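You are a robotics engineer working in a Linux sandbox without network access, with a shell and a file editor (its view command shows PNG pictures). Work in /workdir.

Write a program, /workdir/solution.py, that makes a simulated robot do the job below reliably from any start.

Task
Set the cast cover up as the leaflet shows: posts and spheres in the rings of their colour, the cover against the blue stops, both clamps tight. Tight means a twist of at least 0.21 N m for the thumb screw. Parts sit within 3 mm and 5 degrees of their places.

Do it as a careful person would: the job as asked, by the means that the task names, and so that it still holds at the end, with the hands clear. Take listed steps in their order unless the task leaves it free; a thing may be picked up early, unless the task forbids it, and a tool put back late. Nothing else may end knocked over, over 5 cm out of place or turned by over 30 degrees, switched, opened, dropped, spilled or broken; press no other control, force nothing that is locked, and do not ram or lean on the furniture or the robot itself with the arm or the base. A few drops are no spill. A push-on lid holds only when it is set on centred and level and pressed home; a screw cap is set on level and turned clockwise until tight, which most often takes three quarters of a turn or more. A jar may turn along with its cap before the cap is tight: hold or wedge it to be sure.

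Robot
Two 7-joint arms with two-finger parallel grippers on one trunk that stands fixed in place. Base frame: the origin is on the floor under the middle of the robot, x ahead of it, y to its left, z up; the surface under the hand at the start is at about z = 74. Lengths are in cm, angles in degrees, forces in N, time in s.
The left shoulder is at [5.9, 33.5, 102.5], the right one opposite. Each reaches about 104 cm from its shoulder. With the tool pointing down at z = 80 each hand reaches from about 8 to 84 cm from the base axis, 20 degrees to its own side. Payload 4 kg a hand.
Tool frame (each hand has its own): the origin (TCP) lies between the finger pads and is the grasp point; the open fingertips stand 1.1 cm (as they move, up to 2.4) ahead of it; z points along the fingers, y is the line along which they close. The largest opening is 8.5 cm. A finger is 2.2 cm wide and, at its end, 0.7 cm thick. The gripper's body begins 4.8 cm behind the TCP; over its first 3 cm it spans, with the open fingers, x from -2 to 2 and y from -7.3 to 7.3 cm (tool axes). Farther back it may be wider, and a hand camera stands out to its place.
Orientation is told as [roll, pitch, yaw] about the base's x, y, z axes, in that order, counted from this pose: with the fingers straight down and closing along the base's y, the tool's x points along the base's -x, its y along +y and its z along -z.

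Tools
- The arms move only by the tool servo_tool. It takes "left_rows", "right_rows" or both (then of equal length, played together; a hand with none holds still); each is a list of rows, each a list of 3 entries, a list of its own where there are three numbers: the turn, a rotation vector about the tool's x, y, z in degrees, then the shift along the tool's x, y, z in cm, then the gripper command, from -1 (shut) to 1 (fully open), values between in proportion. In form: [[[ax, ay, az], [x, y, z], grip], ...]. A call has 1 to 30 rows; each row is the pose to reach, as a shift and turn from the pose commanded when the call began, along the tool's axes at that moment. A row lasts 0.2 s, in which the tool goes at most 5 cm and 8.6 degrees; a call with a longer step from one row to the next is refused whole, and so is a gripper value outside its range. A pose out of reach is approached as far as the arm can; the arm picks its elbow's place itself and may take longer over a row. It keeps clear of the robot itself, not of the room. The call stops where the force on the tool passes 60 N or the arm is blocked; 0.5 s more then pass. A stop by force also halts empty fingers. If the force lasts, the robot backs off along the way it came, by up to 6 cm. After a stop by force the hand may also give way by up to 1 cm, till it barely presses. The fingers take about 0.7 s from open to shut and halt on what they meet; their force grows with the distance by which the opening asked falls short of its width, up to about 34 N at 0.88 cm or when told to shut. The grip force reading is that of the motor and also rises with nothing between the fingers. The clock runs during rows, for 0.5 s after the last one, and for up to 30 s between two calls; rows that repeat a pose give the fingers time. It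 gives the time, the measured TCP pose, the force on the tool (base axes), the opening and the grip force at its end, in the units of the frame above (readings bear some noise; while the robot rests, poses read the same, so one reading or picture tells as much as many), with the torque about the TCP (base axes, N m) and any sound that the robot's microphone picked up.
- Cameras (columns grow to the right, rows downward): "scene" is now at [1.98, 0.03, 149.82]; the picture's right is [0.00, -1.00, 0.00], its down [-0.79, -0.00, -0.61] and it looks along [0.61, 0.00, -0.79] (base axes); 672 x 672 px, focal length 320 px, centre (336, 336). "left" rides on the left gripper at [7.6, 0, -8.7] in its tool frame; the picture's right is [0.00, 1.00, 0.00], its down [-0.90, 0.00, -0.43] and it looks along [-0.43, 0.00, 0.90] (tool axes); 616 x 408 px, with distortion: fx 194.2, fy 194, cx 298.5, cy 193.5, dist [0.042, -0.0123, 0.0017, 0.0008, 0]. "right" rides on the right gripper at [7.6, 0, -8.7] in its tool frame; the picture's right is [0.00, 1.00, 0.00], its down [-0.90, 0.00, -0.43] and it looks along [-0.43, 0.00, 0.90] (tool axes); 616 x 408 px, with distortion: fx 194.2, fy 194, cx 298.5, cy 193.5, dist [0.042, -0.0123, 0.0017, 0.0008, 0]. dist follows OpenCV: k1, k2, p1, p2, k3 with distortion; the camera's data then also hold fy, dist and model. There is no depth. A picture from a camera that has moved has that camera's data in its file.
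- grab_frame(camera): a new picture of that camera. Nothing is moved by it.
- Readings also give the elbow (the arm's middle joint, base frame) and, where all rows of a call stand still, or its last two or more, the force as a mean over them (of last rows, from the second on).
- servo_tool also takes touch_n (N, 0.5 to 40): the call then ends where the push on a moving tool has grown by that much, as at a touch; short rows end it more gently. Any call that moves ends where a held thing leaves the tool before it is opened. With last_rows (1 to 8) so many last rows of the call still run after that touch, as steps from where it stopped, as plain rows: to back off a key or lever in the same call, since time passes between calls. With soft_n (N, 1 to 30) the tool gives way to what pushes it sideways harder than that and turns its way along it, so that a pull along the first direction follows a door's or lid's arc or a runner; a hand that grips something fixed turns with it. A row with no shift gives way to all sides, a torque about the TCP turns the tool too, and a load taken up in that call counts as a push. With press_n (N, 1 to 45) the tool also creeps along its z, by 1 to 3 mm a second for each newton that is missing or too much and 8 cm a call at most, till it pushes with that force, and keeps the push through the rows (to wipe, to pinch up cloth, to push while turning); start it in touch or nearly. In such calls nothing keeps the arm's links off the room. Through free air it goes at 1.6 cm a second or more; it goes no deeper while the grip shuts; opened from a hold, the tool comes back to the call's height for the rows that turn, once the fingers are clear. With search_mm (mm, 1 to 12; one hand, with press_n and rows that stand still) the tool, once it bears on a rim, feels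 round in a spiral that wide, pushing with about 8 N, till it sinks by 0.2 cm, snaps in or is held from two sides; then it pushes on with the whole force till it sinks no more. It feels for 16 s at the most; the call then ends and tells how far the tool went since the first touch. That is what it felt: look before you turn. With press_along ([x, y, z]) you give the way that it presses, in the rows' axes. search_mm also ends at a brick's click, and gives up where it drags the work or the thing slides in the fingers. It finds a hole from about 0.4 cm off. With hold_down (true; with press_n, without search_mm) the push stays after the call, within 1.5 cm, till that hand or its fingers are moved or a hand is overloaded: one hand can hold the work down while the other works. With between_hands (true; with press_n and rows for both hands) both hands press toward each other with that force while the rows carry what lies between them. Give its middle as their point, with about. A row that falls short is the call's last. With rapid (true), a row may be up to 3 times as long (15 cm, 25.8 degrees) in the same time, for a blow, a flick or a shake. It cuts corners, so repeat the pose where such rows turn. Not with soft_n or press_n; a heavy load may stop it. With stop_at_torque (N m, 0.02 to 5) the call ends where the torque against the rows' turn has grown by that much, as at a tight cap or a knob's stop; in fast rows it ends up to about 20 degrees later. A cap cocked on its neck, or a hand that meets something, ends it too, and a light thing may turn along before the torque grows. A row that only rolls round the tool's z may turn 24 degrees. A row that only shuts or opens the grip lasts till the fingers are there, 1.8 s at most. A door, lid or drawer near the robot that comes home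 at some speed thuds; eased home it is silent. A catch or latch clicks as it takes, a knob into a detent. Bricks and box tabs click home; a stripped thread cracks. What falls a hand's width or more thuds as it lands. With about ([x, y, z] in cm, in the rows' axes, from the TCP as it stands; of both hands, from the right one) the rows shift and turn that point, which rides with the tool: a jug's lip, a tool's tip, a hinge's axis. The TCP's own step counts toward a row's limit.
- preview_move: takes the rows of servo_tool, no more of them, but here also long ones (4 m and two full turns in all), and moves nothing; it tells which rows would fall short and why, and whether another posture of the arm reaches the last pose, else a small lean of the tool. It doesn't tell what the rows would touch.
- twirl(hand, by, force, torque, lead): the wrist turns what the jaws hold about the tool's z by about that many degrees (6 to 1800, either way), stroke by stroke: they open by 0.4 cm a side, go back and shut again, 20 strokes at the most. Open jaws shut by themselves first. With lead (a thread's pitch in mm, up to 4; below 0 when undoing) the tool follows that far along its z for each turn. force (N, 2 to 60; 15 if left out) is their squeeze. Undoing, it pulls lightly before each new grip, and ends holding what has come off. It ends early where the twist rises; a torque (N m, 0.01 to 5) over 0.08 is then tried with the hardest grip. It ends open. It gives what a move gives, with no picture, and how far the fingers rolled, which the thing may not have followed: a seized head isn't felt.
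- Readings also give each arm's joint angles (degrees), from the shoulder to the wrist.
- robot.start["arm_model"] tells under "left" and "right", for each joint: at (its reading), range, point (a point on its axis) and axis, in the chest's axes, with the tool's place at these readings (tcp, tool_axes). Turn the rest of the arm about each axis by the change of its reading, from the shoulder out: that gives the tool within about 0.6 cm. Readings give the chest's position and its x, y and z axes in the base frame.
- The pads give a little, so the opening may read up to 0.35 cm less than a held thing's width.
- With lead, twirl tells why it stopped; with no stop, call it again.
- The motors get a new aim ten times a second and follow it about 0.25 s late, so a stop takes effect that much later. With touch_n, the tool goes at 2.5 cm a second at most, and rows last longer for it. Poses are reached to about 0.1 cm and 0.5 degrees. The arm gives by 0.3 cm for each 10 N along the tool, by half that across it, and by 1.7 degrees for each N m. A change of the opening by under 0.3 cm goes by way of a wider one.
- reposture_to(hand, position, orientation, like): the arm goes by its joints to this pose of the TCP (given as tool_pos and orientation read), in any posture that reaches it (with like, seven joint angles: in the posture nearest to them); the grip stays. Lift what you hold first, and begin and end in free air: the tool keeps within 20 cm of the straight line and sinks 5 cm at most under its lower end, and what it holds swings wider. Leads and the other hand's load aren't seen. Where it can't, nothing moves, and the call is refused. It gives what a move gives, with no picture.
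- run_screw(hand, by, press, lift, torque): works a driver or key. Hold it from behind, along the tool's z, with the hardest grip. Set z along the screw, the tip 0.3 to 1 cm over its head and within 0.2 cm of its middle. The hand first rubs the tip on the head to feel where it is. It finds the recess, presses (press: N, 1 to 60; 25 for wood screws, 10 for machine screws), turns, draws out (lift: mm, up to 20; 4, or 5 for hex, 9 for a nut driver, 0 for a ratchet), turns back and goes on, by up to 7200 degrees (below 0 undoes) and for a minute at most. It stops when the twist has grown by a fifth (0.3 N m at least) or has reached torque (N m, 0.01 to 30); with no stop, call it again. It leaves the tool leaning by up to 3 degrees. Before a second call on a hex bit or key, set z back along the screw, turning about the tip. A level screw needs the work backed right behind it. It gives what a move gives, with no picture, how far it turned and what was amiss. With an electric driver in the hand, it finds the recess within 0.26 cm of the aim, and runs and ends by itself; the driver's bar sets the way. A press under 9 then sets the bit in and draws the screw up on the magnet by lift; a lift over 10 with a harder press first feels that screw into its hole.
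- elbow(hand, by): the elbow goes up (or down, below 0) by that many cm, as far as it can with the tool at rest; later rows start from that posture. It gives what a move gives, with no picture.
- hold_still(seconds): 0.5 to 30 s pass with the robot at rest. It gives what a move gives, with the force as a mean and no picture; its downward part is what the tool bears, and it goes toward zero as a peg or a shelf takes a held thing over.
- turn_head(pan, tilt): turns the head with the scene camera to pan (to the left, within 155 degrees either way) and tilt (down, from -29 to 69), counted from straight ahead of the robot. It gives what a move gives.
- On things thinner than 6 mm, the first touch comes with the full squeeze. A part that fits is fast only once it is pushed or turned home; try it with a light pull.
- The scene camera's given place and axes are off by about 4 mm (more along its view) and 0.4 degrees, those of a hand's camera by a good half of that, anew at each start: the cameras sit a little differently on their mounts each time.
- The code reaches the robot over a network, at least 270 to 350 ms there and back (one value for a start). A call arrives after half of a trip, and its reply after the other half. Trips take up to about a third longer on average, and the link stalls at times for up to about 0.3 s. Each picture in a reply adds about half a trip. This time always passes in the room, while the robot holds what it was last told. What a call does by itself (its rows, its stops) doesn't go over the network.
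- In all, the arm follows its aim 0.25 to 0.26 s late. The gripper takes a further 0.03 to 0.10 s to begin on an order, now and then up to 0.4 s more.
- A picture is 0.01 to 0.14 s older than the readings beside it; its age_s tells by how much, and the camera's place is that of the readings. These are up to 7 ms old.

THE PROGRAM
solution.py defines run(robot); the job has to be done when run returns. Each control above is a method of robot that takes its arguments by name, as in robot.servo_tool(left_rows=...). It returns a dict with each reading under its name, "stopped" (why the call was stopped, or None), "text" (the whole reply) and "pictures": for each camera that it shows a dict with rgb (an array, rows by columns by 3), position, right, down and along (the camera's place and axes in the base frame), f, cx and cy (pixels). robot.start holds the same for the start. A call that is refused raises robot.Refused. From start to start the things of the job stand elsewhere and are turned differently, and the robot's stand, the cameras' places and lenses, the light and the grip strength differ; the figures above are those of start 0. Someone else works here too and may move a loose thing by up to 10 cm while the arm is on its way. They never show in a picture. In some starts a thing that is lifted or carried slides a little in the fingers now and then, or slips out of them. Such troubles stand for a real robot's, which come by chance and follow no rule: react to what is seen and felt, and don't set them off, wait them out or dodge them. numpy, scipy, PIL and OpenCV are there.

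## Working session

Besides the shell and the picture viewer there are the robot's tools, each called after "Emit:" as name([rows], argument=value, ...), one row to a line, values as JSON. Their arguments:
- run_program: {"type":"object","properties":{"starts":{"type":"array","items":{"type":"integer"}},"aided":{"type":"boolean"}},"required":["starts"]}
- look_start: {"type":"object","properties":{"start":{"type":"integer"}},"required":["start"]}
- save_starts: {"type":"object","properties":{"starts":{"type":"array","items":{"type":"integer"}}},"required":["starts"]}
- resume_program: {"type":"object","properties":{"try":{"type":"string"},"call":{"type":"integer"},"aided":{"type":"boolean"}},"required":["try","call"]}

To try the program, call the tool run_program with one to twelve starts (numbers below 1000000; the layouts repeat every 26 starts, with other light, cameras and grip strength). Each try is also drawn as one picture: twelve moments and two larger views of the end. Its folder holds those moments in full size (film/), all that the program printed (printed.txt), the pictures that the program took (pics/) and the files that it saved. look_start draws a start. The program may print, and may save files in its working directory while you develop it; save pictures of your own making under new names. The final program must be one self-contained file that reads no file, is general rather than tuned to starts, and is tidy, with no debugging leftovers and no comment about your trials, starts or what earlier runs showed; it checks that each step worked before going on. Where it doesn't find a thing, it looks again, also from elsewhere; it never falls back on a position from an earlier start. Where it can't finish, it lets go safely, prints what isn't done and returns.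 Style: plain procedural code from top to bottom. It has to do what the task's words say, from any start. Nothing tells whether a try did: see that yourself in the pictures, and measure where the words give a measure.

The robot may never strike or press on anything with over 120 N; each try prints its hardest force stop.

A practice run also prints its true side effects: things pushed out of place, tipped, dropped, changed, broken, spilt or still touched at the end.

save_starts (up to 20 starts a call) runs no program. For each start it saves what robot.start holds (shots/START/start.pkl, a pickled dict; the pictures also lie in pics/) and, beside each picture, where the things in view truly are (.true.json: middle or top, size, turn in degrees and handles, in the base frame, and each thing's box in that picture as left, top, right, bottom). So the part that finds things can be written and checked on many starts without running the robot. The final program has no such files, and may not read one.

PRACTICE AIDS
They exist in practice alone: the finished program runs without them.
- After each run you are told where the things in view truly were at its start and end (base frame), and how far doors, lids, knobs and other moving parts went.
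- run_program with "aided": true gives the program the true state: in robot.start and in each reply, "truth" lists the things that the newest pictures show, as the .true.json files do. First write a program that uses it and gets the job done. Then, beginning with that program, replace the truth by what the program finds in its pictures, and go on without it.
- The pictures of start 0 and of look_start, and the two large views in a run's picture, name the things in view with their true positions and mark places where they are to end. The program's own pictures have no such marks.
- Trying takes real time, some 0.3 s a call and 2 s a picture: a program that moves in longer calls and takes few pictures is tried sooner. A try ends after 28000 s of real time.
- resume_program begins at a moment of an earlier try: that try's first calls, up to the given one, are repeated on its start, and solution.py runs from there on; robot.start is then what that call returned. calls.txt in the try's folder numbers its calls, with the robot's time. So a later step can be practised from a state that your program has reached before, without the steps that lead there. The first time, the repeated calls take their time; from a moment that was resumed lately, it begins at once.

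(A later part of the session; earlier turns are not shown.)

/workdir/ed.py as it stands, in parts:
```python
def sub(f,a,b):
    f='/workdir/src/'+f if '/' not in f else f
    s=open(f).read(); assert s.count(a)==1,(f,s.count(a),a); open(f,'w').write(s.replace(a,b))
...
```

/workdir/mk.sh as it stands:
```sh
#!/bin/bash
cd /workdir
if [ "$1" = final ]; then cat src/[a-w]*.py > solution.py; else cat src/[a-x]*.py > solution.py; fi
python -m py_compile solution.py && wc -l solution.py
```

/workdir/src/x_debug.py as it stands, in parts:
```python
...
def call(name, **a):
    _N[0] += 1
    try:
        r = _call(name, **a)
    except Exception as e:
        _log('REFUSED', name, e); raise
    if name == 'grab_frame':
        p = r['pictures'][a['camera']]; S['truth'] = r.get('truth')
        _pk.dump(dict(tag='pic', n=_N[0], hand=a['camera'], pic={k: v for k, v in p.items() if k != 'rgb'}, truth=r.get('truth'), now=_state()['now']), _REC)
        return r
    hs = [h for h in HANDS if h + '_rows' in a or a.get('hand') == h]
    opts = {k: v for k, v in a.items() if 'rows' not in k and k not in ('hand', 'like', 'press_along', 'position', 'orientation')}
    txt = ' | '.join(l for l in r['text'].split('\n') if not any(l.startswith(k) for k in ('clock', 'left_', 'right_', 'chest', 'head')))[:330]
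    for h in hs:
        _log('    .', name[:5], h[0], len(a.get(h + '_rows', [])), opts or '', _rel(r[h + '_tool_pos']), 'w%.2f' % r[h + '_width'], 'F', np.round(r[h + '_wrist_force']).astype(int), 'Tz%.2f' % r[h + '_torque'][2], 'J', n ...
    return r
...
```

```bash
cd /workdir; cat src/h_handle.py; cat dev.py ed.py
```

```text
# ---------------------------------------------------------------- picking up and setting down

def set_fingers(hand, opening):
    S['opening'][hand] = opening
    call('servo_tool', **{hand + '_rows': to_rows(tool(hand), [tool(hand)], hand)})


def holding():
    """Whether the load is still between the fingers; if not, it counts as missing from now on."""
    load = S['load']
    if load and abs(S['now'][load['hand'] + '_width'] - load['width']) > 0.45:
        S['load'] = None
    return S['load'] is not None


def withdraw(hand, opening):
    """Opens the fingers and draws them back along their own line."""
    set_fingers(hand, opening)
    S['load'] = None
    follow({hand: [tool(hand) @ shift(-BACK_OFF * Z)]})


def reach_for(hand, pose, opening):
    """Brings the open fingers along their own line to the pose; tells whether they got there untouched."""
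    S['opening'][hand] = opening
    if not go(hand, pose @ shift(-BACK_OFF * Z)):
        return False
    near = pose @ shift(-4 * Z)
    if not follow({hand: [near]}, step=2.5, rest=1)['stopped'] and settle(hand, near):
        if not follow({hand: [pose]}, step=0.5, touch_n=6)['stopped'] or pose_error(hand, pose)[0] < 0.3:
            return True
    follow({hand: [pose @ shift(-BACK_OFF * Z)]})
    return False


def centred(grip, kind):
    """A part's pose in the tool frame once the closing pads have centred and squared it."""
    frames = np.array([grip @ frame for frame, _, _, _ in HOLDS[kind]])
    frame = frames[(abs(frames[:, 1, 1]) - 0.001 * norm(frames[:, :3, 3], axis=1)).argmax()]
    _, _, low, high = HOLDS[kind][0]
    middle = apply(frame, (low + high) / 2 * Z)
    tilt = swing(frame[:3, 1], np.sign(frame[1, 1]) * Y) if kind == 'strap' else swing(frame[:3, 2], frame[:3, 2] * (1, 0, 1))
    return shift(middle * (1, 0, 1)) @ turn(tilt) @ shift(-middle) @ grip


def pick_up(plan):
    """Grasps the thing as planned and lifts it clear; tells whether it is in the hand."""
    hand, thing = plan['hand'], plan['thing']
    if not reach_for(hand, plan['pick'], plan['opening']):
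        return False
    set_fingers(hand, 0)
    S['load'] = {'hand': hand, 'kind': thing['kind'], 'width': plan['width'],
                 'grip': centred(inv(tool(hand)) @ squared(thing), thing['kind'])}
    if holding():
        rise = 2.5 + (thing['kind'] == 'screw') * thing['pose'][2, 2]
        stuck = follow({hand: [shift(rise * Z) @ tool(hand)]}, step=0.5, touch_n=22)['stopped']
        if stuck and holding() and thing['kind'] == 'screw' and tool(hand)[2, 2] < -0.98:
            stuck = not unscrew(hand)
        if holding() and not stuck:
            S['things'] = without(thing)
            return True
    withdraw(hand, plan['opening'])
    return False


def unscrew(hand):
    """Turns a screw out of its thread; tells whether it came free."""
    call('twirl', hand=hand, by=-1800, lead=-1.25)
    return holding()


def measure_grip(hands):
    """Corrects where the load sits in the fingers, from the pictures of these hands."""
    load = S['load']
    pose = tool(load['hand'])
    backs = [backdrop(prepare(snap(hand)), S['things']) for hand in hands]
    x, y, z = pose[:3, :3].T
    freedom = np.array([np.r_[0.3 * x, 0, 0, 0], np.r_[0.03 * y, 0, 0, 0], np.r_[0.3 * z, 0, 0, 0],
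                        np.r_[0, 0, 0, 6 * y], np.r_[0, 0, 0, 0.7 * x], np.r_[0, 0, 0, (6 if load['kind'] == 'cover' else 0.7) * z]])
    guesses = [{'kind': load['kind'], 'pose': shift(-sag * Z) @ pose @ turn(Y * angle) @ load['grip'], 'credit': 1 / (1 + 0.1 * sag + 0.005 * abs(angle))}
               for sag in (0, 0.7) for angle in (0, -15, 15)]
    found = max((judged(fit(guess, backs, freedom), backs) for guess in guesses), key=merit_of)
    if found['support'] > 0.15 and found['match'] > 0:
        load['grip'] = inv(pose) @ found['pose']


def stance_at(goal, near):
    """The tool pose that sets the load at the goal, as like this one as may be, and the opening to let go with."""
    load, maps = S['load'], terrain(S['things'])
    kind, pose = load['kind'], goal['pose']
    if kind in ROUND:
        held = near @ load['grip']
        pose = shift(pose[:3, 3] - held[:3, 3]) @ held
        pose[:3, :3] = turn(swing(held[:3, 2], goal['pose'][:3, 2]))[:3, :3] @ held[:3, :3]
    poses = spun(kind, pose) @ inv(load['grip'])
    costs = np.minimum(strain(load['hand'], poses), 20) + angle_between(poses, near) / 15
    return best_stance(poses, costs, load['width'], maps, slack_at(kind, goal) + 0.2)[1:]


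def above(pose):
    """The tool pose raised so far that the load is in plain view and clear of everything."""
    load = S['load']
    lowest = apply(pose @ load['grip'], part_skin(load['kind']))[:, 2].min()
    room = headroom(carried(load['hand']), pose, terrain(S['things'])[TRAVEL])
    return shift(Z * max(S['plate'][2, 3] + 8.5 - lowest, 1.7 - room)) @ pose


def feel_for_hole(hand, force=8):
    down = (tool(hand)[:3, :3].T @ -Z).tolist()
    follow({hand: [tool(hand)]}, rest=2, press_n=force, press_along=down, search_mm=5)


def push_in(hand, pose, kind):
    """Lowers the load into its hole, feeling for it if it lands on the rim; tells whether it went in."""
    depth = ENTRY[kind][0]
    if not settle(hand, shift(Z * (depth + 1.3)) @ pose):
        return False
    follow({hand: [shift(Z * depth) @ pose, shift(-0.3 * Z) @ pose]}, step=0.35, touch_n=8, soft_n=2)
    if holding() and tool(hand)[2, 3] - pose[2, 3] > depth - 0.4:
        feel_for_hole(hand)
    return holding() and tool(hand)[2, 3] - pose[2, 3] < depth - 0.35


def push_screw_in(hand, pose):
    """Lowers the screw through its strap until its tip stands in the thread; tells whether it got there."""
    load = S['load']
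    origin = (pose @ load['grip'])[:3, 3]
    holes = [apply(strap['pose'], SCREW_REACH * X) for strap in S['things'] if strap['kind'] == 'strap']
    aside = min((hole - origin for hole in holes), key=norm) * (1, 1, 0)
    if not push_in(hand, shift(aside + 5.1 * Z) @ pose, 'post'):
        return False
    follow({hand: [shift(2 * Z) @ pose]}, step=0.5, touch_n=8, soft_n=3)
    follow({hand: [pose]}, step=0.3, touch_n=8, soft_n=2)
    return holding() and tool(hand)[2, 3] - pose[2, 3] < 1.1


def slide_to_stops(hand, pose):
    """Lowers the cover a little short of its stops and slides it up to them; tells whether it got there."""
    inward = S['plate'][:3, :3] @ (X + Y)
    start = shift(-0.45 * inward) @ pose
    if not settle(hand, shift(2.5 * Z) @ start):
        return False
    follow({hand: [shift(0.3 * Z) @ start]}, step=0.5, touch_n=6)
    if tool(hand)[2, 3] - pose[2, 3] > 0.7:
        return False
    settle(hand, shift(0.3 * Z) @ pose, within=0.05)
    follow({hand: [shift(-0.3 * Z) @ pose]}, step=0.2, touch_n=6)
    return holding()


def lay_down(hand, pose):
    if not settle(hand, shift(2 * Z) @ pose, within=0.3):
        return False
    follow({hand: [shift(-0.1 * Z) @ pose]}, step=0.4, touch_n=5)
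    return holding()


def set_down(goal, pose):
    """Carries the load to the goal and lets go of it there; returns the thing as it should now lie, or None."""
    hand, kind = S['load']['hand'], S['load']['kind']
    for _ in range(3):
        if not go(hand, above(pose)) or not holding():
            return None
        watched = goal['hole'] and watch(hand, goal['pose'][:3, 3], [tool(hand), pose, pose @ shift(-BACK_OFF * Z)])
        measure_grip(HANDS if watched else [hand])
        pose, opening = stance_at(goal, pose)
        if pose is None or (pose_error(hand, above(pose))[1] > 12 and not go(hand, above(pose))):
            return None
        if not goal['hole']:
            done = lay_down(hand, pose)
        elif kind == 'cover':
            done = slide_to_stops(hand, pose)
        else:
            done = push_screw_in(hand, pose) if kind == 'screw' else push_in(hand, pose, kind)
        if not holding():
            return None
        if done:
            height = (tool(hand) @ S['load']['grip'])[2, 3] - goal['pose'][2, 3]
            withdraw(hand, opening)
            thing = {'kind': kind, 'pose': shift(Z * height * (kind == 'screw')) @ goal.get('rest', goal['pose'])}
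            S['things'].append(thing)
            revise([thing], [prepare(snap(seeing)) for seeing in (HANDS if watched else [hand])], trust=0.1 * (kind in ROUND))
            return thing
        follow({hand: [above(pose)]})
    return None


def put_aside():
    """Lays the load down on a free spot of the table."""
    load = S['load']
    thing = {'kind': load['kind'], 'pose': tool(load['hand']) @ load['grip']}
    for spot, _ in free_spots(terrain(S['things']), centre(thing)):
        pose = shift(spot - np.r_[centre(thing)[:2], corners(thing)[:, 2].min()]) @ tool(load['hand'])
        pose = shift(Z * max(0, S['table'] + 0.2 - apply(pose, carried(load['hand']))[:, 2].min())) @ pose
        if strain(load['hand'], pose) < np.inf and go(load['hand'], above(pose)):
            break
    else:
        pose = shift(Z * (S['table'] - corners(thing)[:, 2].min())) @ tool(load['hand'])
    follow({load['hand']: [pose]}, step=0.5, touch_n=5)
    withdraw(load['hand'], load['width'] + 1.5)


def move_part(plan):
    """Looks closely at the part, then picks it up and sets it down as planned."""
    hand, thing, goal = plan['hand'], plan['thing'], plan['goal']
    S['hand'], S['opening'][hand] = hand, plan['opening']
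    if not inspect(thing, hand, plan['pick'] @ shift(-BACK_OFF * Z)):
        return
    checked = plan_move(hand, thing, goal, terrain(without(thing)), plan['pick'])
    if checked['cost'] > plan['cost'] + 2 or placed(thing):
        return
    if not pick_up(checked):
        S['failures'].append((hand, checked['pick']))
        return
    if set_down(goal, checked['put']) is None:
        S['failures'].append((hand, checked['put']))
        if holding():
            put_aside()


def tighten(screw):
    """Twirls the thumb screw down until it resists with more than the twist asked for."""
    maps, options = terrain(without(screw)), []
    poses = spun('screw', shift(apply(screw['pose'], 1.1 * Z))) @ pointing_down(0) @ shift(-fingertip(3.0) * Z)
    for hand in HANDS:
        costs = strain(hand, poses) + (arm_shape(hand, poses)[2] / 90) ** 2
        options.append((*best_stance(poses, costs, 3.0, maps, 0), hand))
    _, pose, opening, hand = min(options, key=lambda option: option[0])
    if pose is None or not reach_for(hand, pose, 4.8):
        return
    for _ in range(4):
        reply = call('twirl', hand=hand, by=1800, lead=1.25, torque=0.3)
        if 'twist' in reply['text']:
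            screw['tight'] = True
            break
    withdraw(hand, 4.8)


# ---------------------------------------------------------------- the job

def find_everything():
    """Finds the plate, calibrates the cameras on it and finds the things; tells whether the plate was found."""
    first = [make_view(name, picture) for name, picture in S['now']['pictures'].items()]
    place = find_plate(first)
    for _ in range(3):
        views = survey((52, 0) if place is None else place)
        place = find_plate(views) if place is None else place
        S['plate'] = None if place is None else calibrate(views + [view for view in first if view['name'] in HANDS], place)
        if S['plate'] is not None:
            break
        place = None
    else:
        return False
    S['table'], S['things'] = S['plate'][2, 3] - PLATE_THICKNESS, [{'kind': 'plate', 'pose': S['plate']}]
    S['edges'] = np.array([[-19, -55], [40, 55]])
    S['edges'] = find_table_edges([prepare(view) for view in views])
    find_missing([prepare(view) for view in views])
    return True


def next_step():
    """The kind of part that the leaflet's first unfinished step is about, or None."""
    for kind in PLACES:
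        if open_places(kind) or (kind == 'screw' and slack_screws()):
            return kind


def slack_screws():
    return [thing for thing in S['things'] if thing['kind'] == 'screw' and placed(thing) and not thing.get('tight')]


def work():
    lost = 0
    for _ in range(70):
        kind = next_step()
        if kind is None:
            return
        count = sum(map(missing, (*COUNTS, *FIXTURES)))
        if count > lost or (missing(kind) and not any(thing['kind'] == kind for thing in loose_parts())):
            if S['surveys'] > 9:
                return
            search()
            lost = sum(map(missing, (*COUNTS, *FIXTURES)))
        elif kind == 'screw' and slack_screws():
            tighten(slack_screws()[0])
        else:
            plan = next_plan(kind)
            if plan['cost'] == np.inf:
                return
            move_part(plan)


def run(robot):
    start = robot.start
    S.clear()
    S.update(robot=robot, now=start, things=[], load=None, failures=[], surveys=0, hand='left', tan={},
             opening=dict.fromkeys(HANDS, FULL_OPENING), mounts={name: np.eye(4) for name in start['pictures']},
             shoulder={hand: np.add(start['chest position'], start['arm_model'][hand]['point'][1]) for hand in HANDS})
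    if not find_everything():
        print('Not done: the fixture plate was not found.')
        return
    work()
    for hand in HANDS:
        go(hand, home(hand))
    print('Done.' if next_step() is None else f'Not done: the leaflet\'s steps from the {next_step()} on.')
import pickle,glob,time,sys,os
for f in sorted(glob.glob('/workdir/src/[a-w]*.py')): exec(compile(open(f).read(),f,'exec'))
from PIL import Image
np.set_printoptions(suppress=True,linewidth=200,precision=2)
LAY=[0,1,2,3,5,6,8,11,16,18,22,24]
def save(n,a): Image.fromarray(np.ascontiguousarray(np.clip(a,0,255).astype(np.uint8))).save('/workdir/v/'+n+'.png')
def sheet(ims,cols,n='a',sc=1):
    ims=list(ims)
    while len(ims)%cols: ims.append(ims[0]*0)
    a=np.vstack([np.hstack(ims[i:i+cols]) for i in range(0,len(ims),cols)])
    save(n,cv2.resize(a,None,fx=sc,fy=sc,interpolation=cv2.INTER_AREA if sc<1 else cv2.INTER_CUBIC))
def load(s,run='011'):
    st,O=pickle.load(open(f'/workdir/runs/{run}_start{s}/survey.pkl','rb'))
    S.clear(); S['mounts']={k:np.eye(4) for k in ('left','right','scene')}; S['now']=st
    S['shoulder']={h:np.array(st['chest position'])+np.array(st['arm_model'][h]['point'][1]) for h in HANDS}
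    first=[make_view(k,p) for k,p in st['pictures'].items()]
    views=[];T={}
    for o in O:
        S['now']=o['r']; views.append(make_view(o['hand'],o))
        for t in o['truth'] or []: T[(t['name'],tuple(t['centre']))]=t
    cf=f'/workdir/v/cal{run}_{s}.pkl'
    if os.path.exists(cf): S['mounts'],S['plate']=pickle.load(open(cf,'rb'))
    else:
        S['plate']=calibrate(views+[v for v in first if v['name']!='scene'],find_plate(first)); pickle.dump((S['mounts'],S['plate']),open(cf,'wb'))
    for v in views+first: v['pose']=v['given']@S['mounts'][v['name']]
    S['table']=S['plate'][2,3]-1.6
    return views,first,list(T.values())
def rect(v,o,ex,ey,w,h,res):
    i,j=np.meshgrid((np.arange(w)-w/2)*res,(np.arange(h)-h/2)*res)
    uv=project(v,np.array(o)+i[...,None]*np.array(ex)+j[...,None]*np.array(ey)).astype(np.float32)
    return cv2.remap(v['rgb'],uv,None,cv2.INTER_CUBIC)
NAMES={'standoff':'standoff','rest button':'button','stop post':'post','datum sphere':'sphere','heel pillar':'pillar','clamp strap':'strap','cast gearbox cover':'cover','thumb screw':'screw'}
def ready(s,run='011'):
    V,F,T=load(s,run); S['edges']=np.array([[-19,-55],[45,55.]]); S['tan']={}
    for v in V: prepare(v)
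    return V,F,T
def boxcentre(t):
    P=np.vstack([p['points'] for p in MODELS[t['kind']]]); return apply(t['pose'],(P.min(0)+P.max(0))/2)
def overlay(v,things,sc=3,crop=None,others=()):
    x0,y0,x1,y1=crop or (0,0,616,408)
    M=np.float32([[sc,0,-x0*sc+(sc-1)/2],[0,sc,-y0*sc+(sc-1)/2]])
    a=np.ascontiguousarray(cv2.warpAffine(v['rgb'],M,(int((x1-x0)*sc),int((y1-y0)*sc)),flags=cv2.INTER_CUBIC).clip(0,255).astype(np.uint8))
    for t in things:
        b=backdrop(v,[o for o in [*things,*others] if o is not t])
        for p in outline(t,b)[1]:
            q=M@[*p,1]; cv2.circle(a,(int(round(q[0])),int(round(q[1]))),0 if sc<4 else 1,(0,255,0),-1)
    return a
def crops(t,V,others=(),n=6,size=220,pad=1.25):
    c=centre(t); out=[]
    def vis(v): return len(outline(t,backdrop(v,[o for o in others if o is not t]))[0])
    for v in sorted(V,key=lambda v:-vis(v))[:n]:
        uv=project(v,corners(t)); m=(uv.min(0)+uv.max(0))/2; h=max((uv.max(0)-uv.min(0)).max()/2*pad,12); h=min(h,300)
        out.append(cv2.resize(overlay(v,[t],size/2/h,(m[0]-h,m[1]-h,m[0]+h,m[1]+h),others),(size,size)))
    while len(out)<n: out.append(out[0]*0)
    return out
def full(s,run='011'):
    V,F,T=ready(s,run); S['edges']=find_table_edges(V)
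    for v in V: prepare(v)
    S['things']=[{'kind':'plate','pose':S['plate']}]
    return V,F,T
def tilt(t): return np.degrees(np.arccos(np.clip(t['pose'][2,2],-1,1)))
def report(T,verbose=True):
    used=[];out=[]
    for t in S['things'][1:]:
        c=boxcentre(t); m=min((x for x in T if NAMES[x['name']]==t['kind']),key=lambda x:norm(c-x['centre']),default=None)
        if m is not None and norm(c-m['centre'])>3: m=None
        if m: used.append(m)
        bad=m is not None and (norm(c-m['centre'])>0.22 or (abs(tilt(t)-m['tilt'])>5 and t['kind']!='strap'))
        if verbose or bad or (m is None and t['kind'] in('standoff','button','post','sphere','cover')): print('  %-11s'%t['kind'],c-[*S['plate'][:2,3],74],'t%.0f m%.2f s%.2f n%d'%(tilt(t),t['match'],t['support'],t['outline']),*( (c-m['centre'],m['tilt']) if m else ()),'BAD'*int(bad))
    for x in T:
        if not any(x is u for u in used): print('  MISSED',x['name'],np.array(x['centre'])-[*S['plate'][:2,3],74],x['tilt'])
    ms={k:missing(k) for k in (*COUNTS,*FIXTURES) if missing(k)}
    if ms: print('  missing',ms)
def extra_views(path):
    out=[]
    for o in pickle.load(open(path,'rb')):
        S['now']=o['r']; v=prepare(make_view(o['hand'],o)); v['tag']=o.get('tag'); v['truth']=o.get('truth'); out.append(v)
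    return out
def sub(f,a,b):
    f='/workdir/src/'+f if '/' not in f else f
    s=open(f).read(); assert s.count(a)==1,(f,s.count(a),a); open(f,'w').write(s.replace(a,b))
def setfn(f,name,new):
    import re
    f='/workdir/src/'+f; s=open(f).read()
    m=re.search(r'^def '+name+r'\(.*?(?=^\S|\Z)',s,re.S|re.M); m=re.search(r'^def '+name+r'\(.*?\n(?=\n\n\S|\Z)',s,re.S|re.M); assert m,name
    open(f,'w').write(s[:m.start()]+new.strip('\n')+'\n'+s[m.end():])
```

View /workdir/start0/pics/000_scene.png

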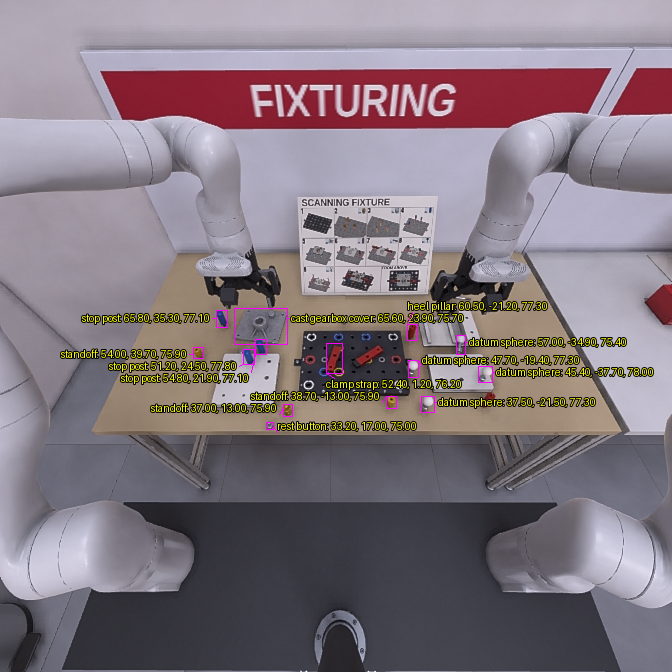

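```bash
cd /workdir; python - <<'E'
from ed import *
sub('x_debug.py',"('clock', 'left_', 'right_', 'chest', 'head')","('clock', 'left_', 'right_', 'chest', 'head', 'left joints', 'right joints')")
E
./mk.sh
```

```text
1804 solution.py
```

Emit:
run_program(starts=[3,16], aided=true)

```text
start 3: the program ran to its end; ended at 1967 s after 868 calls; force stops 0; side effects: none; picture: runs/012_start3/film.png
truly, at the start (base frame, cm): standoff middle [36.7, -13.6, 75.9], turned -40.0 degrees; rest button middle [35.1, 14.7, 75.0], turned -174.0 degrees; standoff middle [38.8, 5.0, 75.9], turned -176.0 degrees; rest button middle [44.4, 9.5, 75.0], turned 81.0 degrees; standoff middle [67.2, 3.9, 75.0], turned -92.0 degrees; rest button middle [33.6, -6.7, 75.0], turned -26.0 degrees; stop post middle [42.5, 35.2, 77.1], turned 119.0 degrees; stop post middle [57.6, 21.5, 75.3], turned 100.0 degrees; stop post middle [50.8, 15.0, 77.8], turned -90.0 degrees; datum sphere middle [35.8, -43.4, 77.3], turned 9.0 degrees; datum sphere middle [42.7, -55.4, 77.3], turned -17.0 degrees; datum sphere middle [50.6, -37.5, 78.0], turned -90.0 degrees; datum sphere middle [56.4, -48.8, 77.3], turned 98.0 degrees; cast gearbox cover middle [66.1, 18.8, 75.7], turned -93.0 degrees; heel pillar middle [36.7, 0.3, 75.0], turned -78.0 degrees; clamp strap middle [59.2, -17.0, 76.2], turned -158.0 degrees
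truly, at the end (base frame, cm): standoff middle [48.0, -5.0, 76.2], turned -155.0 degrees; standoff middle [56.0, -5.0, 76.2], turned 128.0 degrees; stop post middle [48.0, -0.9, 77.5], turned 35.0 degrees; stop post middle [60.1, -5.0, 77.5], turned 14.0 degrees; stop post middle [60.1, -13.0, 77.5], turned -7.0 degrees; datum sphere middle [44.0, 3.0, 77.6], turned 32.0 degrees; datum sphere middle [60.0, -21.0, 77.6], turned -96.0 degrees; datum sphere middle [44.0, -21.0, 77.6], turned -68.0 degrees; datum sphere middle [60.0, 3.0, 77.6], turned -160.0 degrees; cast gearbox cover middle [53.0, -8.6, 81.0], turned -90.0 degrees; heel pillar middle [52.0, 3.0, 77.6], turned 74.0 degrees; clamp strap middle [52.1, -0.7, 80.6], turned 91.0 degrees; heel pillar middle [52.0, -21.0, 77.6], turned -12.0 degrees; clamp strap middle [52.0, -17.3, 80.6], turned -90.0 degrees; thumb screw middle [52.0, -17.0, 79.0], turned 154.0 degrees; thumb screw middle [52.0, -1.0, 79.0], turned 55.0 degrees
solution.py:1120: RuntimeWarning: invalid value encountered in arccos
  tilt = np.degrees(np.arccos(min(error[2, 2], 1)))
Done.

start 16: the program ran to its end; ended at 1845 s after 871 calls; force stops 0; side effects: none; picture: runs/012_start16/film.png
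truly, at the start (base frame, cm): standoff middle [33.5, 9.4, 75.9], turned 26.0 degrees; rest button middle [41.5, 42.8, 76.1], turned 163.0 degrees; standoff middle [39.2, 47.8, 75.9], turned 51.0 degrees; rest button middle [47.9, 45.1, 75.0], turned 102.0 degrees; standoff middle [60.5, 17.1, 75.9], turned 13.0 degrees; rest button middle [38.8, 24.2, 75.0], turned 140.0 degrees; stop post middle [46.2, 39.7, 77.8], turned -90.0 degrees; stop post middle [46.2, 34.5, 77.8], turned -90.0 degrees; stop post middle [52.4, 25.5, 75.0], turned 179.0 degrees; datum sphere middle [40.9, -10.3, 77.3], turned 50.0 degrees; datum sphere middle [35.6, -29.4, 77.3], turned 63.0 degrees; datum sphere middle [49.3, -22.6, 77.3], turned -179.0 degrees; datum sphere middle [51.7, -30.8, 75.0], turned -9.0 degrees; cast gearbox cover middle [59.3, 37.7, 75.7], turned -68.0 degrees; heel pillar middle [61.7, -2.7, 77.3], turned -139.0 degrees; clamp strap middle [50.3, 1.4, 76.2], turned -112.0 degrees
truly, at the end (base frame, cm): standoff middle [43.0, 10.0, 76.2], turned -122.0 degrees; standoff middle [51.0, 10.0, 76.2], turned 79.0 degrees; stop post middle [43.0, 14.0, 77.4], turned 153.0 degrees; stop post middle [55.0, 10.0, 77.5], turned -121.0 degrees; stop post middle [55.0, 2.0, 77.4], turned 102.0 degrees; datum sphere middle [39.0, -6.0, 77.6], turned -34.0 degrees; datum sphere middle [39.0, 18.0, 77.6], turned -136.0 degrees; datum sphere middle [55.0, 18.0, 77.6], turned 123.0 degrees; datum sphere middle [55.0, -6.0, 77.6], turned 108.0 degrees; cast gearbox cover middle [47.8, 6.0, 81.0], turned -90.0 degrees; heel pillar middle [47.0, -6.0, 77.6], turned -154.0 degrees; clamp strap middle [47.0, 14.3, 80.6], turned 90.0 degrees; heel pillar middle [47.0,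 18.0, 77.6], turned -170.0 degrees; clamp strap middle [47.0, -2.3, 80.6], turned -90.0 degrees; thumb screw middle [47.0, 14.0, 79.0], turned -171.0 degrees; thumb screw middle [47.0, -2.0, 79.0], turned 67.0 degrees
Done.
```

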